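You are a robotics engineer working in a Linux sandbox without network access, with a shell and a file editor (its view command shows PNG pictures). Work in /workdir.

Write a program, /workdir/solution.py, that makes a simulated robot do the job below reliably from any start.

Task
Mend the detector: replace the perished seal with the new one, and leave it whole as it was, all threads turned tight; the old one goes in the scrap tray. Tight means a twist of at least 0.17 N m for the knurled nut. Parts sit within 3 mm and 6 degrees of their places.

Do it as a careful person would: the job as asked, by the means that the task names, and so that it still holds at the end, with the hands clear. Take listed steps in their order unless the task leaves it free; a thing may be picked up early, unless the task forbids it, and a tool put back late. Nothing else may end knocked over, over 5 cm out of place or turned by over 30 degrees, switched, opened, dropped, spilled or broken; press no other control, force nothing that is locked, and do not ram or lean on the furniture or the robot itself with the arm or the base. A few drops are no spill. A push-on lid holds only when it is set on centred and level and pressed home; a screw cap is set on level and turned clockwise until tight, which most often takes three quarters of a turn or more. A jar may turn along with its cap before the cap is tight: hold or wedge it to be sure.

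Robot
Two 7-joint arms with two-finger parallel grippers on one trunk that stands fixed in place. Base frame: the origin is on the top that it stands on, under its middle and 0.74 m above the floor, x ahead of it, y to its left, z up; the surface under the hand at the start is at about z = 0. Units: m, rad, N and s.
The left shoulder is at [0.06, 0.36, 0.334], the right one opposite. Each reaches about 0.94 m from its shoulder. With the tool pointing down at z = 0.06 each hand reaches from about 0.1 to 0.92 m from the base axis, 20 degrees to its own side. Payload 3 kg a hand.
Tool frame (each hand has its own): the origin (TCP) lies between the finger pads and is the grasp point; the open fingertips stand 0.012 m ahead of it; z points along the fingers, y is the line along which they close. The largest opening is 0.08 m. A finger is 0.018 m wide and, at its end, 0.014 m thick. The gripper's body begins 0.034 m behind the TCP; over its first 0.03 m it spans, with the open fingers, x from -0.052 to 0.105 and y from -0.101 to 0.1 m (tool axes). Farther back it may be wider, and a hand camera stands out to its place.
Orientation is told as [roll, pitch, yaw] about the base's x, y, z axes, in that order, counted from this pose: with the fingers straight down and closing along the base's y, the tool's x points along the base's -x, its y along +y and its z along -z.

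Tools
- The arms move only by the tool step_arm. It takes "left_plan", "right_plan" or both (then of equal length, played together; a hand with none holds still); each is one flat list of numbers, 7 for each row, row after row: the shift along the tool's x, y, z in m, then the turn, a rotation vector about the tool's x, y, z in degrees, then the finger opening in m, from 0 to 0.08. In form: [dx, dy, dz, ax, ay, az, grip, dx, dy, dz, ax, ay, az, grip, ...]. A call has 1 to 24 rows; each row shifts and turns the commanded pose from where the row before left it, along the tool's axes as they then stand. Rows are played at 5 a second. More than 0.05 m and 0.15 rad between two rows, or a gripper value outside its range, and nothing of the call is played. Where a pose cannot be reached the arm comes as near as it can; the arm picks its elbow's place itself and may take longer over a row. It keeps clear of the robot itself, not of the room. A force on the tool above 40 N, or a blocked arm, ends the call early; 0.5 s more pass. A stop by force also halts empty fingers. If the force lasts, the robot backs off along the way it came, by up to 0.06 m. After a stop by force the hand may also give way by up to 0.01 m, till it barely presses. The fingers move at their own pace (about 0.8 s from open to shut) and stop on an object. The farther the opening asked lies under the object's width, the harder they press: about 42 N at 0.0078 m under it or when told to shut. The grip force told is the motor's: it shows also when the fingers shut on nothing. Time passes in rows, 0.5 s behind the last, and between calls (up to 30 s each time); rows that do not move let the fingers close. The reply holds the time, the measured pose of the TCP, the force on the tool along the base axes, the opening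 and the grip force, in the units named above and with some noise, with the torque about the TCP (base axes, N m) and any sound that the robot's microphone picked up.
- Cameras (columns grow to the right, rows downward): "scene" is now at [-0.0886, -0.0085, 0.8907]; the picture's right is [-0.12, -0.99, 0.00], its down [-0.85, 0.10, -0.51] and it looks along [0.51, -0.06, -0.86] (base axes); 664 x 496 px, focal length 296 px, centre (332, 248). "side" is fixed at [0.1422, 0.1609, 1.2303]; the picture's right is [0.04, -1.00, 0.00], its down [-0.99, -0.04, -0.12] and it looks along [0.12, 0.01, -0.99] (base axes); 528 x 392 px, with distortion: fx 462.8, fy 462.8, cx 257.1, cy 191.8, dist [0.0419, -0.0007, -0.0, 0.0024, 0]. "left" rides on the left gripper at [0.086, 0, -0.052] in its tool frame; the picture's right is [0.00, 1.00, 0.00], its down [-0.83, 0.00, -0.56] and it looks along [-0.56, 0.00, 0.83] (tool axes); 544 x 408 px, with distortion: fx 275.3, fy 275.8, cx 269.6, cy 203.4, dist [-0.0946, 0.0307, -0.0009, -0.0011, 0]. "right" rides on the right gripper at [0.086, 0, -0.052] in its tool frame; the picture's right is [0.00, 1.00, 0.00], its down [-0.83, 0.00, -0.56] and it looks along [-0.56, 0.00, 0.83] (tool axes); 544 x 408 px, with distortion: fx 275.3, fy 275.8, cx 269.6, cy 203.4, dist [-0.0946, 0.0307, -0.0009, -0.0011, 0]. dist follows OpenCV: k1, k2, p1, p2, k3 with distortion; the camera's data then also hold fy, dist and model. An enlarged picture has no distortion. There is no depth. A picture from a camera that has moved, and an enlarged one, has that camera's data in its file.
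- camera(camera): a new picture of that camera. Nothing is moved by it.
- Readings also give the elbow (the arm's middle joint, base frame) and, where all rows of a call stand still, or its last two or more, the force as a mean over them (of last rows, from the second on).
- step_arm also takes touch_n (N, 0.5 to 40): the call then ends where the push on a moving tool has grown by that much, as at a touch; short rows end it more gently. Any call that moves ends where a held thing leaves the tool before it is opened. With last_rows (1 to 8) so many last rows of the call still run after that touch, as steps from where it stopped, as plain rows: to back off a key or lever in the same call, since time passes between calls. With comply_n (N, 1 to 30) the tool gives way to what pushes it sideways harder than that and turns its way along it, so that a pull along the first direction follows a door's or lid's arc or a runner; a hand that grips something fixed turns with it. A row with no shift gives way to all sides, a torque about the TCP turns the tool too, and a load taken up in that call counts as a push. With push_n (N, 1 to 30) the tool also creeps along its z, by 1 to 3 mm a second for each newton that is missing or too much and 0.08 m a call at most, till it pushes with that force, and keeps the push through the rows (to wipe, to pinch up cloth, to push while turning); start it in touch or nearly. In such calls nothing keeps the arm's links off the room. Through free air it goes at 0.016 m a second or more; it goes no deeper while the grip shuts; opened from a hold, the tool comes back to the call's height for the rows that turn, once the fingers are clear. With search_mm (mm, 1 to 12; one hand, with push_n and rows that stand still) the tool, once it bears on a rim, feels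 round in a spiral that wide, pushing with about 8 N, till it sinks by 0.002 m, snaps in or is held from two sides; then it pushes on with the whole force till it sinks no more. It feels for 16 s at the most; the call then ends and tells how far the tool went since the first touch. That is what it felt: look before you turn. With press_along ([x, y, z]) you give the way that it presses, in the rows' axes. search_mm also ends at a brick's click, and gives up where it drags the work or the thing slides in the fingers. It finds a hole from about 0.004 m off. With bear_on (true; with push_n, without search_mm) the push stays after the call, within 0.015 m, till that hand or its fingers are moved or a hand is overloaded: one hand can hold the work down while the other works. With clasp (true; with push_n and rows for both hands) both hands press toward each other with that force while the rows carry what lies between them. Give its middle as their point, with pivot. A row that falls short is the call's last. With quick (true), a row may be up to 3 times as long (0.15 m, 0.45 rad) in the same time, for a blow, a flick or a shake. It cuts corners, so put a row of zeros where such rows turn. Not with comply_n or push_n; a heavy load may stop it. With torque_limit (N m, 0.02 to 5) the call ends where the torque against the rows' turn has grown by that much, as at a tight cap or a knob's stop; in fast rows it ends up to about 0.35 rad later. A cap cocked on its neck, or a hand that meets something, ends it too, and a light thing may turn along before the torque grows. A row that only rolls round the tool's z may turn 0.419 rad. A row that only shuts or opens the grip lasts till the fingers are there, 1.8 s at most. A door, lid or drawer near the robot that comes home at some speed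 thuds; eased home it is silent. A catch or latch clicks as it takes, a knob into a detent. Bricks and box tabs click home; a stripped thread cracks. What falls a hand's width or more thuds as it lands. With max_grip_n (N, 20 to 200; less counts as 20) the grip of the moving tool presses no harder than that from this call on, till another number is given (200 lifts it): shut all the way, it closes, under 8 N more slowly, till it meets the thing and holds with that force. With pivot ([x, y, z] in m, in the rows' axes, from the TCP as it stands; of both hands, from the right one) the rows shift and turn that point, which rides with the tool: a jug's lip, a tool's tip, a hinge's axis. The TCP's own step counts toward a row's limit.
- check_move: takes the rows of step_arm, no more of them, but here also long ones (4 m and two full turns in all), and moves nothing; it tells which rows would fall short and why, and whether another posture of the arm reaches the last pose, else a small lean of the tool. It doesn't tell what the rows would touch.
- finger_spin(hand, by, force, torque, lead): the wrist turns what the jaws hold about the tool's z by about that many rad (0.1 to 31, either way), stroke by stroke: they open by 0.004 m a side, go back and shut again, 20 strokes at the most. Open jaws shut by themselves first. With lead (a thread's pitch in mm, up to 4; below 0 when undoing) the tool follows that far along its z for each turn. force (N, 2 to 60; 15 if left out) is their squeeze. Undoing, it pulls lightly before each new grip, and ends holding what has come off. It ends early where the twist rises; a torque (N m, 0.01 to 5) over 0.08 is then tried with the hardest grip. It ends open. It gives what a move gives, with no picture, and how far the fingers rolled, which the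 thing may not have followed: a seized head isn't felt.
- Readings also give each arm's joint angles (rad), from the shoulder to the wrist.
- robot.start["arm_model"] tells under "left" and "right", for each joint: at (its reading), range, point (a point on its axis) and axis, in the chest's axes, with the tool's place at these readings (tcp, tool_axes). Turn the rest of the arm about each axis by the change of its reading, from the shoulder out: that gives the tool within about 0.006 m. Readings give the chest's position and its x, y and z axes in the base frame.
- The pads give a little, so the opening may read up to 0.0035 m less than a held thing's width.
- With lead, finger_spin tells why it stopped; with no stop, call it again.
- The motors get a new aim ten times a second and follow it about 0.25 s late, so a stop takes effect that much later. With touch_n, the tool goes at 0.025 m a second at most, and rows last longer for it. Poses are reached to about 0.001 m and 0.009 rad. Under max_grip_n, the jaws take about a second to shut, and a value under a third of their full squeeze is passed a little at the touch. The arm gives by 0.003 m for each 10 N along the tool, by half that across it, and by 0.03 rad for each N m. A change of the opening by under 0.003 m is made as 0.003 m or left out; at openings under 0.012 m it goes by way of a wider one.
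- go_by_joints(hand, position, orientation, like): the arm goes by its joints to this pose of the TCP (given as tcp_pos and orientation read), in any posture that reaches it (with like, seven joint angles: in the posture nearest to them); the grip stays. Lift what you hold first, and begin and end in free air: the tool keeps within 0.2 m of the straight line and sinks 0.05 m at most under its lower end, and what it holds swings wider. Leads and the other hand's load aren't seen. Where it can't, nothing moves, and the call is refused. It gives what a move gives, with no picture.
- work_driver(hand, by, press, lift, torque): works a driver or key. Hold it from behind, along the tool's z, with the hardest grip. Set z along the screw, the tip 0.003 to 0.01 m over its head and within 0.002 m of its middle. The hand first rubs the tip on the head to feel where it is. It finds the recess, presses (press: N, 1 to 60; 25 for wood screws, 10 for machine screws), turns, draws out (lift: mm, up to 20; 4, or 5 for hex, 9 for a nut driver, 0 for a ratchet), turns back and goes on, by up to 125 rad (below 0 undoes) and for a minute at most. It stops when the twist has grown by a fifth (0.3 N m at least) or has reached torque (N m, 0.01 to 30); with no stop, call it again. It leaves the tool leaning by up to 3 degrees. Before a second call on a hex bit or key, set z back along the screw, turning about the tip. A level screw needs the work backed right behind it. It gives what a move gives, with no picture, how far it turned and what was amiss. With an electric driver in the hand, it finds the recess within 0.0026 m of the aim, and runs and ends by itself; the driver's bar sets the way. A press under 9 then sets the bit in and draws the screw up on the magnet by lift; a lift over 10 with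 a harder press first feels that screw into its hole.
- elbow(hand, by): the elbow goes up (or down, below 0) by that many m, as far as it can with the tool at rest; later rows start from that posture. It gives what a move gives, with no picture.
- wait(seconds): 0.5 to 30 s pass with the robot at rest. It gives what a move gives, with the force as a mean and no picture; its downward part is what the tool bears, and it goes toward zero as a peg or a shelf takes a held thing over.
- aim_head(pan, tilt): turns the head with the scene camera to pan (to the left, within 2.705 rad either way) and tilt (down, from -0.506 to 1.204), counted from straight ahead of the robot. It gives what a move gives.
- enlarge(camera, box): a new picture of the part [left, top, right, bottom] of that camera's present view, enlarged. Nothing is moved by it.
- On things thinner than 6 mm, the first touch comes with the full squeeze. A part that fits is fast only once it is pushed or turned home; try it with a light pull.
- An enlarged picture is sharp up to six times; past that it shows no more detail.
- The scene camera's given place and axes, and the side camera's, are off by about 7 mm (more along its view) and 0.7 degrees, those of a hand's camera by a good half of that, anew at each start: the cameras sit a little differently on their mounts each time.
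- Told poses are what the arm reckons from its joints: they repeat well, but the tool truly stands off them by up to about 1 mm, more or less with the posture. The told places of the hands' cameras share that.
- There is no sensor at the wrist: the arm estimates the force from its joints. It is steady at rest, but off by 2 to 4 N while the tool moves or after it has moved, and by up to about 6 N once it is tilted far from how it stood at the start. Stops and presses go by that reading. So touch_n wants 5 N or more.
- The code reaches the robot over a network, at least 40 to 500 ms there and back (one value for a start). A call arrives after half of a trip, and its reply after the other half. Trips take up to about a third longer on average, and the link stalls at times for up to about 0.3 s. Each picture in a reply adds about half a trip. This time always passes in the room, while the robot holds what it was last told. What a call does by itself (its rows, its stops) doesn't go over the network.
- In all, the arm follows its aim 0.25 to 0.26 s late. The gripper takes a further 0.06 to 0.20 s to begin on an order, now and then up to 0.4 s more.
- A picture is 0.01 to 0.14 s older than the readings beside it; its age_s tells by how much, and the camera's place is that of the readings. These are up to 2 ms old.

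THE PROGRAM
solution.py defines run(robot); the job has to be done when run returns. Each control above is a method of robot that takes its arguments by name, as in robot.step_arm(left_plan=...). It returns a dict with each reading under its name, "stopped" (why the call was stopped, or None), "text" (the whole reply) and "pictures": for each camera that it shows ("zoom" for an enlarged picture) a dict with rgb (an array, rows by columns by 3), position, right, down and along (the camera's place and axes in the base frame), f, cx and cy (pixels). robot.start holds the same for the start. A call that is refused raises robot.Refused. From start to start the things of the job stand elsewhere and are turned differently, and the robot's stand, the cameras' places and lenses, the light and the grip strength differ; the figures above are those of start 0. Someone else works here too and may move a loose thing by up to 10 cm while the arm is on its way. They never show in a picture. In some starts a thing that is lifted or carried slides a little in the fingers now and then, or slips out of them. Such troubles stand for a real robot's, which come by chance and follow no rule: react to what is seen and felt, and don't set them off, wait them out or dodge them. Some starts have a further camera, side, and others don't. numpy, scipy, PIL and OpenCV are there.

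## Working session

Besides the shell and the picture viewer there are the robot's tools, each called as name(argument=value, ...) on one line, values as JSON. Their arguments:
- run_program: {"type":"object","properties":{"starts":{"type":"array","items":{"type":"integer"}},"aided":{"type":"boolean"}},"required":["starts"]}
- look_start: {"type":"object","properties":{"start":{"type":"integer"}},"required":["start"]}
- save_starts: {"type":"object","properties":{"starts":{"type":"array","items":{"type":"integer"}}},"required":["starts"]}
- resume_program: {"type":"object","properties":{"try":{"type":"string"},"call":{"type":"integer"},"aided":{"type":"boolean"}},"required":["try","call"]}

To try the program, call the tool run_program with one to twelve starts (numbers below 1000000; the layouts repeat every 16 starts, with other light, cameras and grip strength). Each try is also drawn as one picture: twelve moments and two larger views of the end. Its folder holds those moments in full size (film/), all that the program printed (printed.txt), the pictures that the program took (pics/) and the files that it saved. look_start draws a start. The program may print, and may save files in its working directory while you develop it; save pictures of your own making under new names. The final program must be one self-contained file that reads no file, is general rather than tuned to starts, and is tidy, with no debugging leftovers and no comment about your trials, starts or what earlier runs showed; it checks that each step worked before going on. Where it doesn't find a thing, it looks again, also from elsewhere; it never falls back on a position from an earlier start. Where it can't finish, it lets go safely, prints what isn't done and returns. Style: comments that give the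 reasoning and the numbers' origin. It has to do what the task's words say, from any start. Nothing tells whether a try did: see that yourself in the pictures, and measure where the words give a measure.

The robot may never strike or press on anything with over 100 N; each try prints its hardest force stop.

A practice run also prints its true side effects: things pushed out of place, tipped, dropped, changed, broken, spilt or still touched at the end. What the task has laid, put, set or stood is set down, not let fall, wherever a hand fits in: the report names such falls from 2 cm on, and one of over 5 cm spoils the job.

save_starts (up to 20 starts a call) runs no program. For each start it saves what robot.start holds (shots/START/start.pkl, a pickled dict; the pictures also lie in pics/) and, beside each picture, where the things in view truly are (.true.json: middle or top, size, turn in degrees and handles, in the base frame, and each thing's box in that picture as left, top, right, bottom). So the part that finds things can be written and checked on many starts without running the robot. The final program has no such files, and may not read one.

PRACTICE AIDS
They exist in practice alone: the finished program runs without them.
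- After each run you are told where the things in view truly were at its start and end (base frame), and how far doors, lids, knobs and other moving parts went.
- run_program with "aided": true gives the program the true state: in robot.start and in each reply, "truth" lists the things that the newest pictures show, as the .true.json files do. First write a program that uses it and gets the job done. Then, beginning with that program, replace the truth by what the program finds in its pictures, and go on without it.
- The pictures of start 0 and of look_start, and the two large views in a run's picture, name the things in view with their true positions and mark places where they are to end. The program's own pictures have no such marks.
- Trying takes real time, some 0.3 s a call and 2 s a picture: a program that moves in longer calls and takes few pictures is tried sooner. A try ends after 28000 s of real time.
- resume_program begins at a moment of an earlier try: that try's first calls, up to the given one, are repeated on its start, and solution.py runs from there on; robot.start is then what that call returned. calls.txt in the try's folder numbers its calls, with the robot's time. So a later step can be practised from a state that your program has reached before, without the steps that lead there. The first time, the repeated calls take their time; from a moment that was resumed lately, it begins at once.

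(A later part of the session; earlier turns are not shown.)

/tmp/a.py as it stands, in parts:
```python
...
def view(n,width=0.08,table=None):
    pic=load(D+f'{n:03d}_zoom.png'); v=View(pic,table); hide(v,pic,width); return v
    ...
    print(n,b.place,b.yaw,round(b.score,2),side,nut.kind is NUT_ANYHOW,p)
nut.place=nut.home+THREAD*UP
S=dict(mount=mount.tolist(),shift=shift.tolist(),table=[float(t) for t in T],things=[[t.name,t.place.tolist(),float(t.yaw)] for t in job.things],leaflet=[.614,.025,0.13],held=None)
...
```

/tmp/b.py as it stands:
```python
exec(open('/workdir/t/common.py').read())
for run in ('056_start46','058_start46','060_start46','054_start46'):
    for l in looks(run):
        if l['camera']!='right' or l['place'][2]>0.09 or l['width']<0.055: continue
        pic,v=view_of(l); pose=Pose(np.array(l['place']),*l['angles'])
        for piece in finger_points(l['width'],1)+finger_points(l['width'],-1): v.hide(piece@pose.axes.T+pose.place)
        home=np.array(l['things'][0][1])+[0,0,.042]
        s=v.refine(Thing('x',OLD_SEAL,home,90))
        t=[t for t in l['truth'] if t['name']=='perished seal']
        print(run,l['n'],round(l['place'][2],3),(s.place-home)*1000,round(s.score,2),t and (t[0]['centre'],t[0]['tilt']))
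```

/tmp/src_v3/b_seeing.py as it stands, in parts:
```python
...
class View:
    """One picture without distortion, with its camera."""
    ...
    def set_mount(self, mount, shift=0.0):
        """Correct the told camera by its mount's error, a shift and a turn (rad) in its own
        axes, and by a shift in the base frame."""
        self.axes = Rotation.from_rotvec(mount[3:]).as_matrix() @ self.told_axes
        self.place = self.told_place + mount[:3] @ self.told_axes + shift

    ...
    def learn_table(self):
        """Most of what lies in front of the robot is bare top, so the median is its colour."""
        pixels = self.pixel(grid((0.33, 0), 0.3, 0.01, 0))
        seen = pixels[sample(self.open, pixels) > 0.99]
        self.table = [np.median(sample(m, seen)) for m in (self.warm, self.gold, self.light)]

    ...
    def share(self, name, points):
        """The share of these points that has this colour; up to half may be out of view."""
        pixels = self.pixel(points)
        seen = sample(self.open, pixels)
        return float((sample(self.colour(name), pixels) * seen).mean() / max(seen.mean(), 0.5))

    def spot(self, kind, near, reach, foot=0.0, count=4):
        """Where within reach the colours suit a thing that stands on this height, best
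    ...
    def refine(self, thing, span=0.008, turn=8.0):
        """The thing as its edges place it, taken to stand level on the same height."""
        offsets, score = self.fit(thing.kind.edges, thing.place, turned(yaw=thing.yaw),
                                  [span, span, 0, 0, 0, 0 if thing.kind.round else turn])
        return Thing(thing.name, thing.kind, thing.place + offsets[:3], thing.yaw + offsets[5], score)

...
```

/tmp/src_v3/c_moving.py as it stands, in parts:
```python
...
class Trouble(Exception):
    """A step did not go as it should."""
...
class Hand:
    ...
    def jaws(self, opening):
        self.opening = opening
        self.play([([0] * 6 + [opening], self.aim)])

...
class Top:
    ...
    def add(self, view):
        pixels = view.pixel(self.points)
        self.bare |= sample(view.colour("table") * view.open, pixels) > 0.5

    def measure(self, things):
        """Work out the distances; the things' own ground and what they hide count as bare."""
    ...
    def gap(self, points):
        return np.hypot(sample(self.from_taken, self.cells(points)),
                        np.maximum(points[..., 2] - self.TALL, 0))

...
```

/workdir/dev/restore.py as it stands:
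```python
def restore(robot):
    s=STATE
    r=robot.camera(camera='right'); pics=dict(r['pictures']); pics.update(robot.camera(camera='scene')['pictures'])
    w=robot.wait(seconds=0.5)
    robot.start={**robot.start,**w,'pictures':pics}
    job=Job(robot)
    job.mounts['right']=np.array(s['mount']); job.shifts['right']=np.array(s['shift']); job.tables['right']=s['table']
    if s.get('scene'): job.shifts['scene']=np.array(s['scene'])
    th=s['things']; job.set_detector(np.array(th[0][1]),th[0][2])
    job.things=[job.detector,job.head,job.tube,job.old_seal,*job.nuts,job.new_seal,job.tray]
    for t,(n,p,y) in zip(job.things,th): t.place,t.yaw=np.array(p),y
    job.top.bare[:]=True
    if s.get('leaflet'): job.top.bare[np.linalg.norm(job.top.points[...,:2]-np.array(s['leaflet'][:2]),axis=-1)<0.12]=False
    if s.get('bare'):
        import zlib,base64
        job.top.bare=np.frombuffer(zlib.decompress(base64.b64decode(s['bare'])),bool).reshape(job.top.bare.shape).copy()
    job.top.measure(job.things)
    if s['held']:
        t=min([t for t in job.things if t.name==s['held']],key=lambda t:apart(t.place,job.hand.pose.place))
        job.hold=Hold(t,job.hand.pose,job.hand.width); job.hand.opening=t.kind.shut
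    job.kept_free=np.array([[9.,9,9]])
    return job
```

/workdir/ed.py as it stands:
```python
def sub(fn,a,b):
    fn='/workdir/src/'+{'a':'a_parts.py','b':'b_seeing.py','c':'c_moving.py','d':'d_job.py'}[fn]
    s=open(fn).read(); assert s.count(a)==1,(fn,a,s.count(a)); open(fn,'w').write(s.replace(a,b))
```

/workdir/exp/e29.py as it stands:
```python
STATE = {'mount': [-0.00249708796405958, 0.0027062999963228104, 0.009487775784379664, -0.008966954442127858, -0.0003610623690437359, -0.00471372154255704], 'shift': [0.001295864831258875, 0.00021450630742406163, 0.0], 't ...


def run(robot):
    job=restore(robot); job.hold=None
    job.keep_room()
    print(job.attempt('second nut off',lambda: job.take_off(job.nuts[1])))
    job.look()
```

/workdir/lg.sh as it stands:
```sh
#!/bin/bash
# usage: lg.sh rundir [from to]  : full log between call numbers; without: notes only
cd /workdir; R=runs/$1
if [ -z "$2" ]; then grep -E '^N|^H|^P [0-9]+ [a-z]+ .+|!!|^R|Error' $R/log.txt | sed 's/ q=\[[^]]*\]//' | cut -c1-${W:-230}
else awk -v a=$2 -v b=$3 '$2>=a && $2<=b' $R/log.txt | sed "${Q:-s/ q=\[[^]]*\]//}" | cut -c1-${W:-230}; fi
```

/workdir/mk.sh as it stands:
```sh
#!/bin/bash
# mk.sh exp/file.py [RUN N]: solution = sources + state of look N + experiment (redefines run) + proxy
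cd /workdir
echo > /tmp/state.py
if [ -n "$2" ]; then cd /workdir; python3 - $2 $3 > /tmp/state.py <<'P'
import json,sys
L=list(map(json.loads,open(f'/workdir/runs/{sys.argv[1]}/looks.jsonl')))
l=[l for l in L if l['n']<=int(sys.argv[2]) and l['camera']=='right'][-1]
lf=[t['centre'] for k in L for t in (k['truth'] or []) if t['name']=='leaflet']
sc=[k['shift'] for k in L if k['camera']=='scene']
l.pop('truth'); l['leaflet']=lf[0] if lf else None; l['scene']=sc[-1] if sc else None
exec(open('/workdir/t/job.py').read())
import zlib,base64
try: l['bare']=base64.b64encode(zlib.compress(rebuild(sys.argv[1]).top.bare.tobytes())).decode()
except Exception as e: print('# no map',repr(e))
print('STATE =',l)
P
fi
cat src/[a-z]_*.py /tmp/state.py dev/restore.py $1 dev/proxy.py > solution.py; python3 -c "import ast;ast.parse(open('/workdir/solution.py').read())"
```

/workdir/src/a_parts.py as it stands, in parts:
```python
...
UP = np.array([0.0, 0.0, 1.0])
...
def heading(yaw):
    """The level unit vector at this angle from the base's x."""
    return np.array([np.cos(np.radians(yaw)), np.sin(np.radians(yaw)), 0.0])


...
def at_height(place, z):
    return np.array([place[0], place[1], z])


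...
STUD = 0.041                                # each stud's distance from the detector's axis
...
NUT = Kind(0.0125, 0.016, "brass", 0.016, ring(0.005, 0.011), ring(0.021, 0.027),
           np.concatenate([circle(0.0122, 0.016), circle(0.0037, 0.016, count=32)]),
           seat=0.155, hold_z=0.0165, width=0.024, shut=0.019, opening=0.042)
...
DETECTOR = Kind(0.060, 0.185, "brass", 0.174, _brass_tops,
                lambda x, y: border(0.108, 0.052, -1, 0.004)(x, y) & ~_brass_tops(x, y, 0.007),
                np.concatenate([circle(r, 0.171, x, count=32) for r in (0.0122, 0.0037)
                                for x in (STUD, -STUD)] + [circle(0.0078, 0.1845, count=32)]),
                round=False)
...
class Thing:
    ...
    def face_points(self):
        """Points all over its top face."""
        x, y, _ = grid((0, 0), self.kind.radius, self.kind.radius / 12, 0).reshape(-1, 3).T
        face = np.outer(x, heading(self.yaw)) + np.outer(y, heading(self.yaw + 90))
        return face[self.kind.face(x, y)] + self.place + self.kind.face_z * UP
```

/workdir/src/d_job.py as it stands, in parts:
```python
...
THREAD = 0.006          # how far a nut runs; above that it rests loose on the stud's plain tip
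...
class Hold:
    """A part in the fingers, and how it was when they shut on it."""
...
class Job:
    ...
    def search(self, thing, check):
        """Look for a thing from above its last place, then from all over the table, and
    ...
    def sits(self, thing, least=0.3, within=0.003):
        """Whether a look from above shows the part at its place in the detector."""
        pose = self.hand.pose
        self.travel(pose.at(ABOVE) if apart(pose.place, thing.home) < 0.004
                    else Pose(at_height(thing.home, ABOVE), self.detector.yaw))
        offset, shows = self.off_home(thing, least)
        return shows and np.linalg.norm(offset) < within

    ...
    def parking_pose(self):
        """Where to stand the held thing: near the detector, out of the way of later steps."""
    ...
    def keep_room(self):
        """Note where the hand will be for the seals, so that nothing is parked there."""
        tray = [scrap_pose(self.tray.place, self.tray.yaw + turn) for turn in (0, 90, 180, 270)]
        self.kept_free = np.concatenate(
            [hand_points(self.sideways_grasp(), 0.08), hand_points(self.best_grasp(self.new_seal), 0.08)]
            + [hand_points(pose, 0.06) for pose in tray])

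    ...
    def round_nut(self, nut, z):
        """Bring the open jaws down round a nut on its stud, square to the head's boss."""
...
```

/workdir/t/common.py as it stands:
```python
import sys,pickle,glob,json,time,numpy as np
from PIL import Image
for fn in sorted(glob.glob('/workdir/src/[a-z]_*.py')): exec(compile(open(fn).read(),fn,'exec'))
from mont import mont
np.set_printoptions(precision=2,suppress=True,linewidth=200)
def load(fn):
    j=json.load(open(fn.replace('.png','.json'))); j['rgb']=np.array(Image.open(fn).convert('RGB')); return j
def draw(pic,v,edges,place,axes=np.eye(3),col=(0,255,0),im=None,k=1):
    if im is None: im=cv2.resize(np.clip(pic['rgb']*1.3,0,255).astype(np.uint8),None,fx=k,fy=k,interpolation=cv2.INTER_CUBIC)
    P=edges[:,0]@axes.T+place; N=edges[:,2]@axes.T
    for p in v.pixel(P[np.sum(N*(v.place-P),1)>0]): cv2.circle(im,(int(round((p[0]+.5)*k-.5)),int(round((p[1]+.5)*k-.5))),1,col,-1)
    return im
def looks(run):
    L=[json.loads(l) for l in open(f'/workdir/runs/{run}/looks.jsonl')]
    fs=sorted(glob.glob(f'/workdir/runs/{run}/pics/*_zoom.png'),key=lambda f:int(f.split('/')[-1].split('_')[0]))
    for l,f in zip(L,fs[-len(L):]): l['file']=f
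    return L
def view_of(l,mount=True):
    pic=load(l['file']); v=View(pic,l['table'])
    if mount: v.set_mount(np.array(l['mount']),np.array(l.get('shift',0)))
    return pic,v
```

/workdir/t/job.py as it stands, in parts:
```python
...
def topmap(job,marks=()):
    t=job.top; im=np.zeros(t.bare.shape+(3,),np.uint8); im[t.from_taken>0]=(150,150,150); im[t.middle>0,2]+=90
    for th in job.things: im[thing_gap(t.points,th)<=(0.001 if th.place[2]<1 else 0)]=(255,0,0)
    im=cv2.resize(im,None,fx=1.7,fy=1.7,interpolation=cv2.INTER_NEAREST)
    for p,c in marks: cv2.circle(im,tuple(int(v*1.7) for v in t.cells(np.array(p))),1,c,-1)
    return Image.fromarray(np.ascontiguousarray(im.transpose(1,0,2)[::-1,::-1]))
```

```bash
cd /workdir; R=$(ls runs | sort | tail -1); echo $R; ./lg.sh $R | cut -c1-220
```

```text
110_start109
P 1 right float[265 74 73] seal[299 -38 6] tube[265 74 94]y-135 gasket[265 74 136] head[265 74 164]y-135 nut[305 95 168]t90 nut[390 25 8] old[265 74 48] tray[138 -86 4]y-148 tray[138 -86 11]y-148
N 5 t=251.3 STEP second nut off
m 12 t=261.8 1 [293.4 97.9 176.8] [-1.5 -0.1 -10.2] F[-0.1 -0.1 -0.3] Mz=0.04 w=30.2 gf=0.0  !! stopped in row 1 (right hand): the force on the tool passed its limit at 43 N (the readings are from after the stop); the co
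P 13 right nut[297 92 167]t89
N 13 t=261.8 TROUBLE stopped in row 1 (right hand): the force on the tool passed its limit at 43 N (the readings are from after the stop); the commanded pose is now the measured one 
N 17 t=272.4 STEP second nut off
P 20 right head[265 74 164]y-134 nut[294 89 167]t54
N 20 t=275.8 sits knurled nut [-7.5586 -8.042   0.    ] 0 0.2507 0.5259
N 27 t=279.9 search knurled nut (([ 0.4674 -0.0501  0.    ] 0.5757231) ([0.2947 0.0865 0.155 ] 0.9070589) ([0.3103 0.0443 0.155 ] 0.40884984) ([0.3025 0.0287 0.155 ] 0.970241))
N 36 t=291.0 close knurled nut [0.2947 0.0865 0.155 ] (([0.2911 0.0835 0.155 ] 0 0.4244 ) ([0.2939 0.0835 0.155 ] 0 0.3875 ))
P 46 right nut[372 -75 219]t54
H 46 knurled nut [-6.6 0.8 -3.3] tilt 54 w 25.5
N 46 t=302.3 park knurled nut [ 0.365  -0.076   0.0165] -2.042
N 49 t=308.5 above knurled nut 0.0003
P 53 right nut[382 -68 8]
N 53 t=311.5 close knurled nut [ 0.365 -0.076  0.   ] (([ 0.3822 -0.068   0.    ] 0 0.7875 ))
N 59 t=316.3 close knurled nut [ 0.3822 -0.068   0.    ] (([ 0.382  -0.0681  0.    ] 0 0.675 ))
```

```bash
cd /workdir; grep -H "sits knurled" runs/*/log.txt | python3 -c "
import sys,re
for l in sys.stdin:
    m=re.search(r'\[([^\]]*)\] (\S+) (\S+) (\S+)',l)
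    v=[float(x) for x in m.group(1).split()]
    d=(v[0]**2+v[1]**2)**.5
    if d>2.8: print(l.split('/')[1],l.split()[1],round(d,1),m.group(3),m.group(4))
"; sed 's/nut.place=nut.home+THREAD\*UP/nut.place=at_height(nut.home,0)/' /tmp/a.py > /tmp/b.py; python3 /tmp/b.py > /dev/null && ./mk.sh exp/e29.py
```

```text
076_start16 352 3.4 0.1659 0
076_start18 357 3.5 0.2003 0
076_start20 306 3.2 0.2543 0
076_start20 318 3.8 0.2292 0
076_start20 429 3.7 0.249 0
076_start20 441 3.7 0.2514 0
076_start20 483 4.6 0.2331 0
076_start21 371 3.4 0.2115 0
076_start21 383 3.5 0.2111 0
076_start21 463 2.8 0.2061 0
076_start21 543 3.2 0.2114 0
076_start23 113 3.3 0.2244 0.3819
076_start23 188 7.8 0.2155 0.2767
076_start23 263 3.1 0.2085 0.3796
076_start23 338 3.1 0.2134 0.3834
076_start24 119 3.5 0.2783 0
076_start24 325 3.0 0.2821 0
076_start24 531 5.9 0.2805 0
076_start24 737 3.2 0.2841 0.0002158
076_start25 121 8.4 0.1698 0
076_start26 411 2.8 0.218 0
076_start26 491 2.9 0.2095 0
076_start26 571 3.3 0.2036 0
080_start19 334 3.3 0.2403 0
080_start19 346 3.6 0.2362 0
080_start19 378 3.7 0.2612 0
080_start19 392 3.7 0.2403 0
080_start21 400 3.1 0.2255 0
080_start23 113 2.9 0.21 0
080_start23 200 3.0 0.2076 0
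080_start23 285 3.4 0.2195 0
080_start23 370 3.3 0.2138 0
080_start26 313 3.1 0.1861 0
080_start41 242 2.9 0.2351 0
080_start41 377 2.9 0.2459 0
080_start45 80 11.1 0.3212 0
080_start45 173 11.2 0.3002 0
080_start45 266 11.4 0.3173 0
080_start45 359 11.5 0.3322 0
081_start39 464 4.2 0.195 0
081_start39 559 3.5 0.2066 0
083_start21 5 3.0 0.2095 0
084_start21 46 7.6 0.1704 0
110_start109 20 11.0 0.2507 0.5259
```

resume_program(try="109_start109", call=119, aided=true)

```text
start 109: the program ran to its end; ended at 460 s after 143 calls; force stops 7, the hardest at 46 N; side effects: none; picture: runs/111_start109/film.png
truly, at the start (base frame, m): seal middle [0.299, -0.038, 0.006], turned -156.0 degrees; sight tube middle [0.265, 0.074, 0.094], turned -135.0 degrees; vent head middle [0.265, 0.074, 0.164], turned -135.0 degrees; knurled nut middle [0.294, 0.103, 0.163], turned -135.0 degrees; knurled nut middle [0.236, 0.045, 0.163], turned -135.0 degrees; perished seal middle [0.265, 0.074, 0.048], turned -135.0 degrees; scrap tray top [0.138, -0.086, 0.004], turned -148.0 degrees; leaflet middle [0.614, 0.025, 0.133], turned -135.0 degrees
truly, at the end (base frame, m): detector float middle [0.265, 0.074, 0.073], turned -135.0 degrees; seal middle [0.299, -0.038, 0.006], turned -156.0 degrees; sight tube middle [0.265, 0.074, 0.094], turned -135.0 degrees; top gasket middle [0.265, 0.074, 0.136], turned -135.0 degrees; vent head middle [0.265, 0.074, 0.164], turned -135.0 degrees; knurled nut middle [0.417, -0.049, 0.013], turned 56.0 degrees; knurled nut middle [0.39, 0.025, 0.008], turned 51.0 degrees; perished seal middle [0.265, 0.074, 0.048], turned -135.0 degrees; scrap tray top [0.138, -0.086, 0.004], turned -148.0 degrees; leaflet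 middle [0.654, 0.024, 0.133], turned -122.0 degrees; scrap tray middle [0.138, -0.086, 0.011], turned -148.0 degrees
second nut off: a part has slipped out of the fingers
second nut off: stopped in row 4 (right hand): the force on the tool passed its limit at 40 N (the readings are from after the stop); the commanded pose is now the measured one
second nut off: stopped in row 6 (right hand): the force on the tool passed its limit at 40 N (the readings are from after the stop); the commanded pose is now the measured one
second nut off: stopped in row 7 (right hand): the force on the tool passed its limit at 40 N (the readings are from after the stop); the commanded pose is now the measured one
second nut off: stopped in row 14 (right hand): the arm was blocked (forearm on something outside); the commanded pose is now the measured one
second nut off: stopped in row 3 (right hand): the force on the tool passed its limit at 46 N (the readings are from after the stop); the commanded pose is now the measured one
second nut off: stopped in row 3 (right hand): the force on the tool passed its limit at 46 N (the readings are from after the stop); the commanded pose is now the measured one
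second nut off: stopped in row 3 (right hand): the force on the tool passed its limit at 44 N (the readings are from after the stop); the commanded pose is now the measured one
False
```

```bash
cd /workdir; R=$(ls runs | sort | tail -1); echo $R; ./lg.sh $R | cut -c1-220
```

```text
111_start109
P 1 right float[265 74 73] seal[299 -38 6] tube[265 74 94]y-135 gasket[265 74 136] head[265 74 164]y-135 nut[290 91 168]t90 nut[390 25 8] old[265 74 48] tray[138 -86 4]y-148 tray[138 -86 11]y-148
N 5 t=272.2 STEP second nut off
N 8 t=275.8 sits knurled nut [-2.8522 -3.4154  0.    ] 0 0.1778 0.49
N 15 t=280.0 search knurled nut (([0.29   0.0896 0.155 ] 0.78233683) ([0.3025 0.0287 0.155 ] 0.9619589))
N 24 t=290.3 close knurled nut [0.29   0.0896 0.155 ] (([0.2883 0.0884 0.155 ] 75.53 0.8304 SIDE))
m 30 t=298.0 8 [288.2 88.5 195.5] [0.1 0.2 -147.1] F[-0.3 -0.8 -1.9] Mz=0.04 w=11.9 gf=0.0 {'touch_n': 15} !! stopped in row 6 (right hand): the held thing left the tool; the commanded pose is now the measured one 
P 31 right nut[287 90 167]t90
H 31 knurled nut [-0.3 -2.0 24.0] tilt 90 w 11.9
N 31 t=298.0 TROUBLE a part has slipped out of the fingers 
N 35 t=305.3 STEP second nut off
N 41 t=309.9 close knurled nut [0.2883 0.0884 0.155 ] (([0.2848 0.0867 0.155 ] 128.6 0.7199 SIDE))
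P 51 right nut[416 -50 220]t90
H 51 knurled nut [-2.2 0.0 0.1] tilt 90 w 15.9
N 51 t=321.5 park knurled nut [ 0.415  -0.051   0.0165] 56.04
m 52 t=323.2 6 [415.5 -51.7 152.2] [0.0 0.5 55.6] F[-0.6 -0.3 -0.7] Mz=-0.03 w=15.9 gf=22.7  !! stopped in row 4 (right hand): the force on the tool passed its limit at 40 N (the readings are from after the stop); the co
P 53 right nut[417 -50 148]t90
H 53 knurled nut [-2.3 -0.3 -0.3] tilt 90 w 15.9
N 53 t=323.2 TROUBLE stopped in row 4 (right hand): the force on the tool passed its limit at 40 N (the readings are from after the stop); the commanded pose is now the measured one 
N 56 t=329.5 STEP second nut off
P 60 right nut[417 -49 220]t90
H 60 knurled nut [-2.2 -0.5 0.1] tilt 90 w 15.9
N 60 t=333.5 park knurled nut [ 0.415  -0.051   0.0165] 56.04
m 61 t=335.9 6 [413.1 -50.2 56.7] [-0.3 0.1 55.8] F[0.6 -1.4 -1.1] Mz=0.02 w=15.9 gf=23.0  !! stopped in row 6 (right hand): the force on the tool passed its limit at 40 N (the readings are from after the stop); the comm
P 62 right nut[416 -49 52]t90
H 62 knurled nut [-2.6 -1.7 0.2] tilt 90 w 15.9
N 62 t=335.9 TROUBLE stopped in row 6 (right hand): the force on the tool passed its limit at 40 N (the readings are from after the stop); the commanded pose is now the measured one 
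N 66 t=346.6 STEP second nut off
P 70 right nut[417 -50 221]t90
H 70 knurled nut [-1.8 -0.6 -0.2] tilt 90 w 15.9
N 70 t=350.8 park knurled nut [ 0.415  -0.051   0.0165] 56.04
m 72 t=354.9 7 [414.3 -49.8 29.2] [-0.3 -0.1 56.2] F[-0.3 -1.0 -1.2] Mz=0.00 w=15.9 gf=23.5 {'touch_n': 7} !! stopped in row 7 (right hand): the force on the tool passed its limit at 40 N (the readings are from after the
P 73 right nut[416 -48 25]t90
H 73 knurled nut [-2.4 -0.4 -0.3] tilt 90 w 15.9
N 73 t=354.9 TROUBLE stopped in row 7 (right hand): the force on the tool passed its limit at 40 N (the readings are from after the stop); the commanded pose is now the measured one 
N 77 t=366.7 STEP second nut off
P 81 right nut[417 -50 220]t90
H 81 knurled nut [-1.9 -0.7 -0.1] tilt 90 w 15.9
N 81 t=370.7 park knurled nut [ 0.415  -0.051   0.0165] 56.04
N 85 t=377.6 above knurled nut 0.0122
P 89 right nut[417 -49 13]t90
N 89 t=380.8 close knurled nut [ 0.415 -0.051  0.   ] (([ 0.4189 -0.0497  0.    ] 145.1 0.9565 SIDE))
m 92 t=386.1 14 [418.2 -48.3 70.3] [-0.3 -18.6 134.7] F[-0.6 -0.1 0.2] Mz=0.16 w=41.8 gf=0.1  !! stopped in row 14 (right hand): the arm was blocked (forearm on something outside); the commanded pose is now the measured 
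N 93 t=386.1 TROUBLE stopped in row 14 (right hand): the arm was blocked (forearm on something outside); the commanded pose is now the measured one 
m 94 t=391.6 24 [418.0 -48.6 189.8] [-0.3 -18.5 134.7] F[0.4 -0.6 -0.7] Mz=0.19 w=41.8 gf=0.1 {'touch_n': 15}  !! ['hardest press of base, trunk or arm so far: 46 N']
m 95 t=393.2 5 [418.3 -48.4 215.2] [-0.3 -18.5 134.7] F[-0.4 -0.4 -1.0] Mz=0.05 w=41.8 gf=0.1 {'touch_n': 15}  !! ['hardest press of base, trunk or arm so far: 46 N']
m 96 t=394.6 4 [418.5 -49.1 359.3] [-0.4 -18.5 134.6] F[0.0 -0.1 0.0] Mz=0.10 w=41.8 gf=0.1   !! ['hardest press of base, trunk or arm so far: 46 N']
m 97 t=398.5 go_by_joints [349.7 -50.1 360.1] [-0.1 0.1 91.8] F[0.9 0.3 0.1] Mz=-0.02 w=41.8 gf=0.0   !! ['hardest press of base, trunk or arm so far: 46 N']
N 97 t=398.5 STEP second nut off
m 99 t=400.7 7 [419.5 -49.1 359.9] [0.0 -0.3 145.2] F[-1.1 -1.2 0.6] Mz=0.11 w=41.8 gf=0.0   !! ['hardest press of base, trunk or arm so far: 46 N']
m 100 t=402.3 5 [419.1 -49.4 224.1] [-0.1 0.0 145.2] F[-1.0 -2.1 1.5] Mz=0.08 w=41.8 gf=0.1   !! ['hardest press of base, trunk or arm so far: 46 N']
m 102 t=404.4 6 [418.2 -49.4 69.0] [0.0 0.0 145.2] F[1.0 -0.9 0.6] Mz=0.21 w=41.8 gf=0.0   !! ['hardest press of base, trunk or arm so far: 46 N']
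N 103 t=404.4 close knurled nut [ 0.4189 -0.0497  0.    ] (([ 0.4178 -0.0495  0.    ] 145.4 0.9618 SIDE))
m 106 t=406.6 3 [417.4 -47.0 74.4] [-0.5 -19.0 145.7] F[-9.9 2.1 11.8] Mz=-0.19 w=41.8 gf=0.1   !! ['hardest press of base, trunk or arm so far: 46 N']
m 107 t=407.8 3 [417.2 -44.2 64.1] [-1.2 -15.7 145.5] F[-4.8 0.4 6.3] Mz=-0.18 w=41.8 gf=0.1  !! stopped in row 3 (right hand): the force on the tool passed its limit at 46 N (the readings are from after the stop); the c
N 108 t=407.8 TROUBLE stopped in row 3 (right hand): the force on the tool passed its limit at 46 N (the readings are from after the stop); the commanded pose is now the measured one 
m 109 t=413.3 24 [420.2 -46.0 180.2] [-1.1 -17.3 145.6] F[0.2 -1.1 -1.1] Mz=0.01 w=41.8 gf=0.1 {'touch_n': 15}  !! ['hardest press of base, trunk or arm so far: 46 N']
m 110 t=415.3 7 [421.6 -46.5 214.3] [-1.1 -17.3 145.6] F[-0.9 -1.0 0.0] Mz=-0.12 w=41.8 gf=0.2 {'touch_n': 15}  !! ['hardest press of base, trunk or arm so far: 46 N']
m 111 t=416.7 4 [420.8 -46.3 359.1] [-1.1 -17.2 145.6] F[0.0 -0.4 -0.5] Mz=0.20 w=41.8 gf=0.1   !! ['hardest press of base, trunk or arm so far: 46 N']
m 112 t=419.1 go_by_joints [350.1 -50.0 360.1] [0.2 0.2 91.9] F[0.7 -1.2 0.8] Mz=0.12 w=41.8 gf=0.0   !! ['hardest press of base, trunk or arm so far: 46 N']
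N 112 t=419.1 STEP second nut off
m 114 t=421.2 7 [418.1 -49.4 360.5] [-0.2 0.0 145.7] F[-1.5 0.0 -0.3] Mz=0.02 w=41.8 gf=0.0   !! ['hardest press of base, trunk or arm so far: 46 N']
m 115 t=422.8 5 [417.9 -49.7 225.4] [-0.3 0.0 145.5] F[-0.2 -0.8 1.9] Mz=0.10 w=41.8 gf=0.1   !! ['hardest press of base, trunk or arm so far: 46 N']
m 117 t=424.9 6 [418.9 -48.9 68.7] [-0.3 -0.1 145.5] F[-0.3 -1.1 0.2] Mz=0.16 w=41.8 gf=0.0   !! ['hardest press of base, trunk or arm so far: 46 N']
N 118 t=424.9 close knurled nut [ 0.4178 -0.0495  0.    ] (([ 0.4178 -0.0496  0.    ] 145.6 0.9304 SIDE))
m 121 t=427.0 3 [417.2 -46.7 73.9] [-0.5 -18.9 145.8] F[-7.8 3.5 11.1] Mz=-0.12 w=41.8 gf=0.1   !! ['hardest press of base, trunk or arm so far: 46 N']
m 122 t=428.2 3 [417.7 -44.8 65.5] [-1.3 -15.3 145.5] F[-1.3 0.1 2.0] Mz=0.03 w=41.8 gf=0.2  !! stopped in row 3 (right hand): the force on the tool passed its limit at 46 N (the readings are from after the stop); the co
N 123 t=428.2 TROUBLE stopped in row 3 (right hand): the force on the tool passed its limit at 46 N (the readings are from after the stop); the commanded pose is now the measured one 
m 124 t=433.7 24 [421.6 -46.5 184.3] [-1.2 -17.1 145.5] F[-0.4 -0.7 -1.4] Mz=0.01 w=41.8 gf=0.1 {'touch_n': 15}  !! ['hardest press of base, trunk or arm so far: 46 N']
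m 125 t=435.5 6 [422.7 -47.9 213.7] [-1.2 -17.1 145.5] F[-1.2 -0.4 -1.7] Mz=0.00 w=41.8 gf=0.0 {'touch_n': 15}  !! ['hardest press of base, trunk or arm so far: 46 N']
m 126 t=436.9 4 [422.3 -47.0 360.1] [-1.2 -17.0 145.5] F[-0.8 -1.3 -0.4] Mz=0.14 w=41.8 gf=0.2   !! ['hardest press of base, trunk or arm so far: 46 N']
m 127 t=439.3 go_by_joints [349.6 -50.2 359.9] [0.0 -0.3 91.9] F[0.6 0.4 0.4] Mz=0.14 w=41.8 gf=0.1   !! ['hardest press of base, trunk or arm so far: 46 N']
N 127 t=439.3 STEP second nut off
m 129 t=441.4 7 [418.1 -49.2 360.1] [0.4 0.0 145.5] F[-1.4 -1.7 -1.1] Mz=0.11 w=41.8 gf=0.0   !! ['hardest press of base, trunk or arm so far: 46 N']
m 130 t=443.0 5 [418.4 -49.6 225.3] [0.4 0.0 145.8] F[0.0 -0.4 0.6] Mz=0.03 w=41.8 gf=0.0   !! ['hardest press of base, trunk or arm so far: 46 N']
m 132 t=445.1 6 [418.5 -50.3 69.1] [-0.1 0.1 145.8] F[0.1 -1.1 0.6] Mz=0.04 w=41.8 gf=0.1   !! ['hardest press of base, trunk or arm so far: 46 N']
N 133 t=445.1 close knurled nut [ 0.4178 -0.0496  0.    ] (([ 0.4179 -0.0497  0.    ] 145.3 0.9572 SIDE))
m 136 t=447.2 3 [418.2 -47.0 74.9] [-0.7 -18.6 145.5] F[-9.0 3.6 13.0] Mz=-0.07 w=41.8 gf=0.0   !! ['hardest press of base, trunk or arm so far: 46 N']
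m 137 t=448.3 3 [417.7 -45.7 65.7] [-1.1 -15.2 145.0] F[-2.3 -0.6 1.2] Mz=0.03 w=41.8 gf=0.1  !! stopped in row 3 (right hand): the force on the tool passed its limit at 44 N (the readings are from after the stop); the c
N 138 t=448.3 TROUBLE stopped in row 3 (right hand): the force on the tool passed its limit at 44 N (the readings are from after the stop); the commanded pose is now the measured one 
m 139 t=453.9 24 [421.5 -48.0 184.7] [-1.1 -17.2 145.2] F[-1.3 -0.9 -0.2] Mz=0.00 w=41.8 gf=0.1 {'touch_n': 15}  !! ['hardest press of base, trunk or arm so far: 46 N']
m 140 t=455.7 6 [421.8 -47.9 214.2] [-1.1 -17.2 145.2] F[-1.4 0.2 -1.3] Mz=0.10 w=41.8 gf=0.0 {'touch_n': 15}  !! ['hardest press of base, trunk or arm so far: 46 N']
m 141 t=457.1 4 [422.2 -48.2 360.6] [-1.1 -17.1 145.2] F[-0.5 -0.5 -0.7] Mz=0.09 w=41.8 gf=0.1   !! ['hardest press of base, trunk or arm so far: 46 N']
m 142 t=459.5 go_by_joints [350.7 -50.0 360.0] [-0.2 0.1 92.1] F[1.2 -1.8 0.0] Mz=0.13 w=41.8 gf=0.1   !! ['hardest press of base, trunk or arm so far: 46 N']
```

```bash
cd /workdir; python3 - <<'P'
s=open('/tmp/b.py').read()
old=s[s.index("job.top.bare[:]=True"):s.index("nut=job.nuts[1]")]
new='''s0=View(load(D+'002_zoom.png')); s0.learn_table()
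sc=View(load(D+'008_zoom.png'),s0.table)
ss=job.detector.place-sc.refine(sc.spot(DETECTOR,job.detector.place,.05)[0]).place; sc.set_mount(np.zeros(6),ss); job.top.add(sc)
for n in (11,25):
    v=view(n,0.08,T); v.set_mount(mount,shift); job.top.add(v)
keep=job.nuts[0].place; job.nuts[0].place=job.nuts[0].home; job.top.measure(job.things); job.nuts[0].place=keep
print('gap at the spot',job.top.gap(np.array([[.415,-.051,0],[.39,.025,0],[.365,-.076,0]])))
topmap(job,[([.415,-.051,0],(0,255,0))]).save('/tmp/m.png')
'''
s=s.replace(old,new)
s=s.replace("nut.place=at_height(nut.home,0)","""job.keep_room(); job.hold=Hold(nut,p,0.016); print('park',job.parking_pose()); job.hold=None
nut.place=at_height(nut.home,0)
import zlib,base64""").replace("held=None)","held=None,scene=ss.tolist(),bare=base64.b64encode(zlib.compress(job.top.bare.tobytes())).decode())")
open('/tmp/b.py','w').write(s)
P
python3 /tmp/b.py && ./mk.sh exp/e29.py; python3 -c "
from PIL import Image
a=Image.open('/tmp/m.png'); b=Image.open('/workdir/runs/109_start109/pics/008_zoom.png').convert('RGB')
S=Image.new('RGB',(a.width+b.width,max(a.height,b.height))); S.paste(a,(0,0)); S.paste(b,(a.width,0)); S.save('/tmp/m.png')"
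```

```text
[-0.0025  0.0027  0.0095 -0.009  -0.0004 -0.0047] [0.2637 0.0738 0.    ] 45.097884324408746 0.5128497242991727
gap at the spot [0.005  0.0809 0.0572]
167 [0.2902 0.0887 0.155 ] 78.79450982588281 0.84 True True Pose(place=array([0.2902, 0.0887, 0.1715]), yaw=np.float64(47.83545895582296), pitch=0, roll=0.0)
186 [0.29   0.0888 0.155 ] 78.71927021374495 0.82 True True Pose(place=array([0.29  , 0.0888, 0.1715]), yaw=np.float64(47.862333967113415), pitch=0, roll=0.0)
205 [0.2904 0.0888 0.155 ] 78.75492197197526 0.84 True True Pose(place=array([0.2904, 0.0888, 0.1715]), yaw=np.float64(47.82307446762562), pitch=0, roll=0.0)
224 [0.2903 0.0885 0.155 ] 78.86491648391005 0.82 True True Pose(place=array([0.2903, 0.0885, 0.1715]), yaw=np.float64(47.813235127960155), pitch=0, roll=0.0)
park Pose(place=array([ 0.29  , -0.126 ,  0.0165]), yaw=np.float64(120.49391689861875), pitch=0, roll=0.0)
```

View /tmp/m.png

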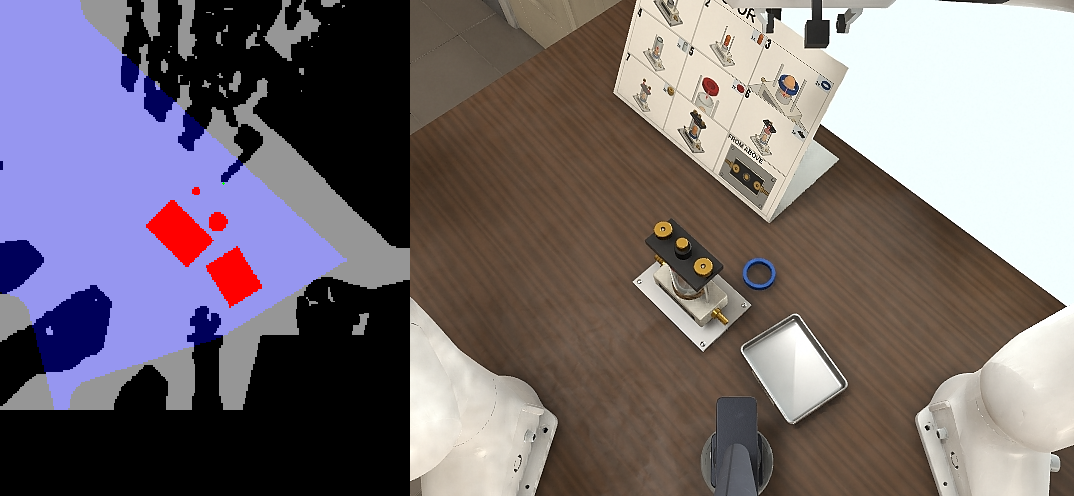

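resume_program(try="109_start109", call=119, aided=true)

```text
start 109: the program ran to its end; ended at 339 s after 62 calls; force stops 0; side effects: none; picture: runs/112_start109/film.png
truly, at the start (base frame, m): seal middle [0.299, -0.038, 0.006], turned -156.0 degrees; sight tube middle [0.265, 0.074, 0.094], turned -135.0 degrees; vent head middle [0.265, 0.074, 0.164], turned -135.0 degrees; knurled nut middle [0.294, 0.103, 0.163], turned -135.0 degrees; knurled nut middle [0.236, 0.045, 0.163], turned -135.0 degrees; perished seal middle [0.265, 0.074, 0.048], turned -135.0 degrees; scrap tray top [0.138, -0.086, 0.004], turned -148.0 degrees; leaflet middle [0.614, 0.025, 0.133], turned -135.0 degrees
truly, at the end (base frame, m): seal middle [0.299, -0.038, 0.006], turned -156.0 degrees; sight tube middle [0.265, 0.074, 0.094], turned -135.0 degrees; vent head middle [0.265, 0.074, 0.164], turned -135.0 degrees; knurled nut middle [0.34, -0.201, 0.008], turned -61.0 degrees; knurled nut middle [0.39, 0.025, 0.008], turned 51.0 degrees; perished seal middle [0.265, 0.074, 0.048], turned -135.0 degrees; scrap tray top [0.138, -0.086, 0.004], turned -148.0 degrees; scrap tray middle [0.138, -0.086, 0.011], turned -148.0 degrees; leaflet middle [0.614, 0.025, 0.133], turned -135.0 degrees
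True
```

```bash
cd /workdir; R=$(ls runs | sort | tail -1); echo $R; ./lg.sh $R | cut -c1-200 | head -50
```

```text
112_start109
P 1 right float[265 74 73] seal[299 -38 6] tube[265 74 94]y-135 gasket[265 74 136] head[265 74 164]y-135 nut[290 91 168]t90 nut[390 25 8] old[265 74 48] tray[138 -86 4]y-148 tray[138 -86 11]y-148
N 5 t=272.2 STEP second nut off
N 8 t=275.9 sits knurled nut [-3.0046 -3.5011  0.    ] 0 0.2058 0.4935
N 15 t=280.0 search knurled nut (([0.29   0.0896 0.155 ] 0.7860871) ([0.3134 0.0506 0.155 ] 0.40941828) ([0.2884 0.0912 0.155 ] 0.76751894))
N 21 t=285.2 close knurled nut [0.29   0.0896 0.155 ] (([0.2903 0.0886 0.155 ] 78.49 0.8362 SIDE))
P 31 right nut[289 -126 220]t90
H 31 knurled nut [-0.2 1.3 0.1] tilt 90 w 24.1
N 31 t=297.7 park knurled nut [ 0.29   -0.126   0.0165] 120.5
N 34 t=303.8 above knurled nut 0.0002
P 38 right nut[289 -126 12]t90
N 38 t=306.7 close knurled nut [ 0.29  -0.126  0.   ] (([ 0.2912 -0.1261  0.    ] 167 0.8749 SIDE))
P 49 right nut[342 -205 221]t20
H 49 knurled nut [-0.6 -0.7 1.3] tilt 20 w 23.8
N 49 t=324.0 park knurled nut [ 0.34   -0.201   0.0165] 104.6
N 52 t=330.3 above knurled nut 0
P 58 right nut[340 -201 8]
N 60 t=338.4 close knurled nut [ 0.34  -0.201  0.   ] (([ 0.34   -0.2005  0.    ] 0 0.65 ))
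```

```bash
cd /workdir; python3 - <<'P'
from ed import sub
sub('d','''        hand = self.hand
        pose = self.round_nut(nut, nut.place[2] + NUT.hold_z)
''','''        hand, loose = self.hand, nut.home + THREAD * UP
        # One that has slipped over the stud's tip may lie beside it, where it would jam the jaws.
        if nut.place[2] >= loose[2] and not self.sits(nut, 0.35, 0.012):
            raise Trouble("a nut is no longer on its stud")
        pose = self.round_nut(nut, nut.place[2] + NUT.hold_z)
''')
sub('d','''        loose = nut.home + THREAD * UP
        if nut.place[2] < loose[2]:
''','''        if nut.place[2] < loose[2]:
''')
P
sed 's/^nut.place=at_height(nut.home,0)/nut.place=nut.home+THREAD*UP/' /tmp/b.py > /tmp/c.py; python3 /tmp/c.py >/dev/null; sed -i 's/    job.keep_room()/    job.keep_room(); job.set_detector(job.detector.place,job.detector.yaw); job.nuts[0].place=np.array([.39,.025,0]); job.nuts[1].place=job.nuts[1].home+THREAD*UP/' exp/e29.py; ./mk.sh exp/e29.py; sed -n '/def unscrew/,/def screw_on/p' src/d_job.py
```

```text
    def unscrew(self, nut):
        """Run a nut off its thread and lift it; a light pull tells whether it is free."""
        hand, loose = self.hand, nut.home + THREAD * UP
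        # One that has slipped over the stud's tip may lie beside it, where it would jam the jaws.
        if nut.place[2] >= loose[2] and not self.sits(nut, 0.35, 0.012):
            raise Trouble("a nut is no longer on its stud")
        pose = self.round_nut(nut, nut.place[2] + NUT.hold_z)
        hand.go(self.aside(pose, -STROKE / 2))
        hand.shut_on(NUT)
        if not self.holds(NUT):
            raise Trouble("a nut is no longer on its stud")
        if nut.place[2] < loose[2]:
            self.spin_nut(1, 1, shut=0.0)       # the hardest grip breaks it loose
            self.spin_nut(1, round(THREAD / PITCH * 360 / STROKE) - 1)
        nut.place = loose
        for _ in range(8):
            hand.go(Pose(loose + NUT.hold_z * UP, self.detector.yaw - STROKE / 2))
            self.spin_nut(1, 1, lead=0)
            hand.twist([(NUT.shut, STROKE, 0)])
            self.take_hold(nut)
            if not hand.feel(self.hold.pose.raised(0.012), step=0.002, touch=8):
                hand.go(hand.pose.at(ABOVE), step=0.005, touch=15)
                return self.check_hold()
            note("still on")
            hand.go(self.hold.pose, step=0.002, touch=7)
            self.let_go(loose, NUT_FREE)
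        raise Trouble("a nut does not come off")

    def screw_on(self, nut):
```

resume_program(try="109_start109", call=108, aided=true)

```text
start 109: the program ran to its end; ended at 318 s after 63 calls; force stops 1, the hardest at 43 N; side effects: none; picture: runs/113_start109/film.png
truly, at the start (base frame, m): seal middle [0.299, -0.038, 0.006], turned -156.0 degrees; sight tube middle [0.265, 0.074, 0.094], turned -135.0 degrees; vent head middle [0.265, 0.074, 0.164], turned -135.0 degrees; knurled nut middle [0.294, 0.103, 0.163], turned -135.0 degrees; knurled nut middle [0.236, 0.045, 0.163], turned -135.0 degrees; perished seal middle [0.265, 0.074, 0.048], turned -135.0 degrees; scrap tray top [0.138, -0.086, 0.004], turned -148.0 degrees; leaflet middle [0.614, 0.025, 0.133], turned -135.0 degrees
truly, at the end (base frame, m): seal middle [0.299, -0.038, 0.006], turned -156.0 degrees; sight tube middle [0.265, 0.074, 0.094], turned -135.0 degrees; vent head middle [0.265, 0.074, 0.164], turned -135.0 degrees; knurled nut middle [0.341, -0.11, 0.008], turned -65.0 degrees; knurled nut middle [0.39, 0.025, 0.008], turned 51.0 degrees; perished seal middle [0.265, 0.074, 0.048], turned -135.0 degrees; scrap tray top [0.138, -0.086, 0.004], turned -148.0 degrees; scrap tray middle [0.138, -0.086, 0.011], turned -148.0 degrees; leaflet middle [0.614, 0.025, 0.133], turned -135.0 degrees
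second nut off: stopped in row 1 (right hand): the force on the tool passed its limit at 43 N (the readings are from after the stop); the commanded pose is now the measured one
True
```

resume_program(try="109_start109", call=101, aided=true)

```text
start 109: the program ran to its end; ended at 273 s after 30 calls; force stops 0; side effects: none; picture: runs/114_start109/film.png
truly, at the start (base frame, m): seal middle [0.299, -0.038, 0.006], turned -156.0 degrees; sight tube middle [0.265, 0.074, 0.094], turned -135.0 degrees; vent head middle [0.265, 0.074, 0.164], turned -135.0 degrees; knurled nut middle [0.294, 0.103, 0.163], turned -135.0 degrees; knurled nut middle [0.236, 0.045, 0.163], turned -135.0 degrees; perished seal middle [0.265, 0.074, 0.048], turned -135.0 degrees; scrap tray top [0.138, -0.086, 0.004], turned -148.0 degrees; leaflet middle [0.614, 0.025, 0.133], turned -135.0 degrees
truly, at the end (base frame, m): seal middle [0.299, -0.038, 0.006], turned -156.0 degrees; sight tube middle [0.265, 0.074, 0.094], turned -135.0 degrees; vent head middle [0.265, 0.074, 0.164], turned -135.0 degrees; knurled nut middle [0.291, -0.126, 0.008], turned 128.0 degrees; knurled nut middle [0.39, 0.025, 0.008], turned 51.0 degrees; perished seal middle [0.265, 0.074, 0.048], turned -135.0 degrees; scrap tray top [0.138, -0.086, 0.004], turned -148.0 degrees; scrap tray middle [0.138, -0.086, 0.011], turned -148.0 degrees; leaflet middle [0.614, 0.025, 0.133], turned -135.0 degrees
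True
```

```bash
cd /workdir; for R in $(ls runs | sort | tail -2); do echo $R; ./lg.sh $R | cut -c1-200 | head -40; done
```

```text
113_start109
P 1 right float[265 74 73] seal[299 -38 6] tube[265 74 94]y-135 gasket[265 74 136] head[265 74 164]y-135 nut[305 95 168]t90 nut[390 25 8] old[265 74 48] tray[138 -86 4]y-148 tray[138 -86 11]y-148
N 5 t=251.3 STEP second nut off
N 8 t=254.9 sits knurled nut [ 0.6885 -6.0684  0.    ] 0 0.4354 0.4905
m 15 t=263.6 1 [294.8 97.6 177.3] [-1.2 0.1 -10.0] F[-2.1 -0.5 0.0] Mz=-0.01 w=31.9 gf=0.0  !! stopped in row 1 (right hand): the force on the tool passed its limit at 43 N (the readings are from afte
P 16 right nut[297 92 167]t89
N 16 t=263.6 TROUBLE stopped in row 1 (right hand): the force on the tool passed its limit at 43 N (the readings are from after the stop); the commanded pose is now the measured one 
N 21 t=275.6 STEP second nut off
P 24 right nut[296 90 167]t57
N 24 t=278.9 sits knurled nut [-2.2723 -6.1989  0.    ] 0 0.2885 0.581
N 31 t=283.1 search knurled nut (([0.2963 0.0881 0.155 ] 0.9408876) ([0.2947 0.0881 0.155 ] 0.88968736))
N 37 t=288.9 close knurled nut [0.2963 0.0881 0.155 ] (([0.2954 0.084  0.155 ] 0 0.3939 ))
P 48 right nut[343 -121 220]t56
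H 48 knurled nut [-6.0 0.6 -3.9] tilt 56 w 24.9
N 48 t=301.1 moved? scrap tray [ 0.138 -0.086  0.   ] [ 0.154 -0.074  0.   ] 0.9189299 0
N 48 t=301.1 park knurled nut [ 0.34   -0.126   0.0165] 54.89
N 51 t=307.5 above knurled nut 0.0004
P 55 right nut[341 -110 8]
N 55 t=310.4 close knurled nut [ 0.34  -0.126  0.   ] (([ 0.3412 -0.1099  0.    ] 0 0.725 ))
N 61 t=317.1 close knurled nut [ 0.3412 -0.1099  0.    ] (([ 0.3415 -0.1106  0.    ] 0 0.8855 ))
114_start109
P 1 right float[265 74 73] seal[299 -38 6] tube[265 74 94]y-135 gasket[265 74 136] head[265 74 164]y-135 nut[294 103 169] nut[390 25 8] old[265 74 48] tray[138 -86 4]y-148 tray[138 -86 11]y-148
N 5 t=240.8 STEP second nut off
N 7 t=242.1 sits knurled nut [ 5.4847 -1.0287  0.    ] 0 0.5272 1
P 21 right nut[290 -126 216]
H 21 knurled nut [0.3 -0.3 -0.1] tilt 0 w 24.1
N 21 t=262.8 park knurled nut [ 0.29   -0.126   0.0165] 120.5
N 24 t=269.1 above knurled nut 0.0007
P 28 right nut[291 -126 8]
N 28 t=272.2 close knurled nut [ 0.29  -0.126  0.   ] (([ 0.291  -0.1264  0.    ] 0 0.775 ))
```

```bash
cd /workdir; cat > /tmp/d.py <<'P'
exec(open('/workdir/t/job.py').read())
np.set_printoptions(precision=1)
for run,ns in (('113_start109',(8,24)),('114_start109',(7,)),('112_start109',(8,))):
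    for l in looks(run):
        if l['n'] in ns or l['n']+1 in ns and l['camera']=='right':
            v=View(load(l['file']),l['table']); v.set_mount(np.array(l['mount']),np.array(l['shift']))
            loose=np.array([.265,.074,0])+STUD*heading(45)+(NUT.seat+THREAD)*UP
            s=v.refine(Thing('',NUT,loose,45.))
            print(run,l['n'],(s.place-loose)*1000,round(s.score,2),round(v.share('brass',s.face_points()),2))
P
python3 /tmp/d.py
```

```text
113_start109 8 [ 3.  -6.2  0. ] 0.32 0.58
113_start109 24 [-0.1 -7.6  0. ] 0.23 0.49
114_start109 7 [ 0.4 -0.3  0. ] 0.75 1.0
112_start109 8 [-4.8 -6.2  0. ] 0.3 0.45
```

```bash
cd /workdir; python3 - <<'P'
from ed import sub
sub('d','''not self.sits(nut, 0.35, 0.012):''','''not self.sits(replace(nut, home=loose)):''')
P
./mk.sh exp/e29.py
```

```text
(no output)
```

resume_program(try="109_start109", call=108, aided=true)

```text
start 109: the program ran to its end; ended at 307 s after 53 calls; force stops 0; side effects: none; picture: runs/115_start109/film.png
truly, at the start (base frame, m): seal middle [0.299, -0.038, 0.006], turned -156.0 degrees; sight tube middle [0.265, 0.074, 0.094], turned -135.0 degrees; vent head middle [0.265, 0.074, 0.164], turned -135.0 degrees; knurled nut middle [0.294, 0.103, 0.163], turned -135.0 degrees; knurled nut middle [0.236, 0.045, 0.163], turned -135.0 degrees; perished seal middle [0.265, 0.074, 0.048], turned -135.0 degrees; scrap tray top [0.138, -0.086, 0.004], turned -148.0 degrees; leaflet middle [0.614, 0.025, 0.133], turned -135.0 degrees
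truly, at the end (base frame, m): seal middle [0.299, -0.038, 0.006], turned -156.0 degrees; sight tube middle [0.265, 0.074, 0.094], turned -135.0 degrees; vent head middle [0.265, 0.074, 0.164], turned -135.0 degrees; knurled nut middle [0.341, -0.198, 0.008], turned -42.0 degrees; knurled nut middle [0.39, 0.025, 0.008], turned 51.0 degrees; perished seal middle [0.265, 0.074, 0.048], turned -135.0 degrees; scrap tray top [0.138, -0.086, 0.004], turned -148.0 degrees; scrap tray middle [0.138, -0.086, 0.011], turned -148.0 degrees; leaflet middle [0.614, 0.025, 0.133], turned -135.0 degrees
second nut off: a nut is no longer on its stud
True
```

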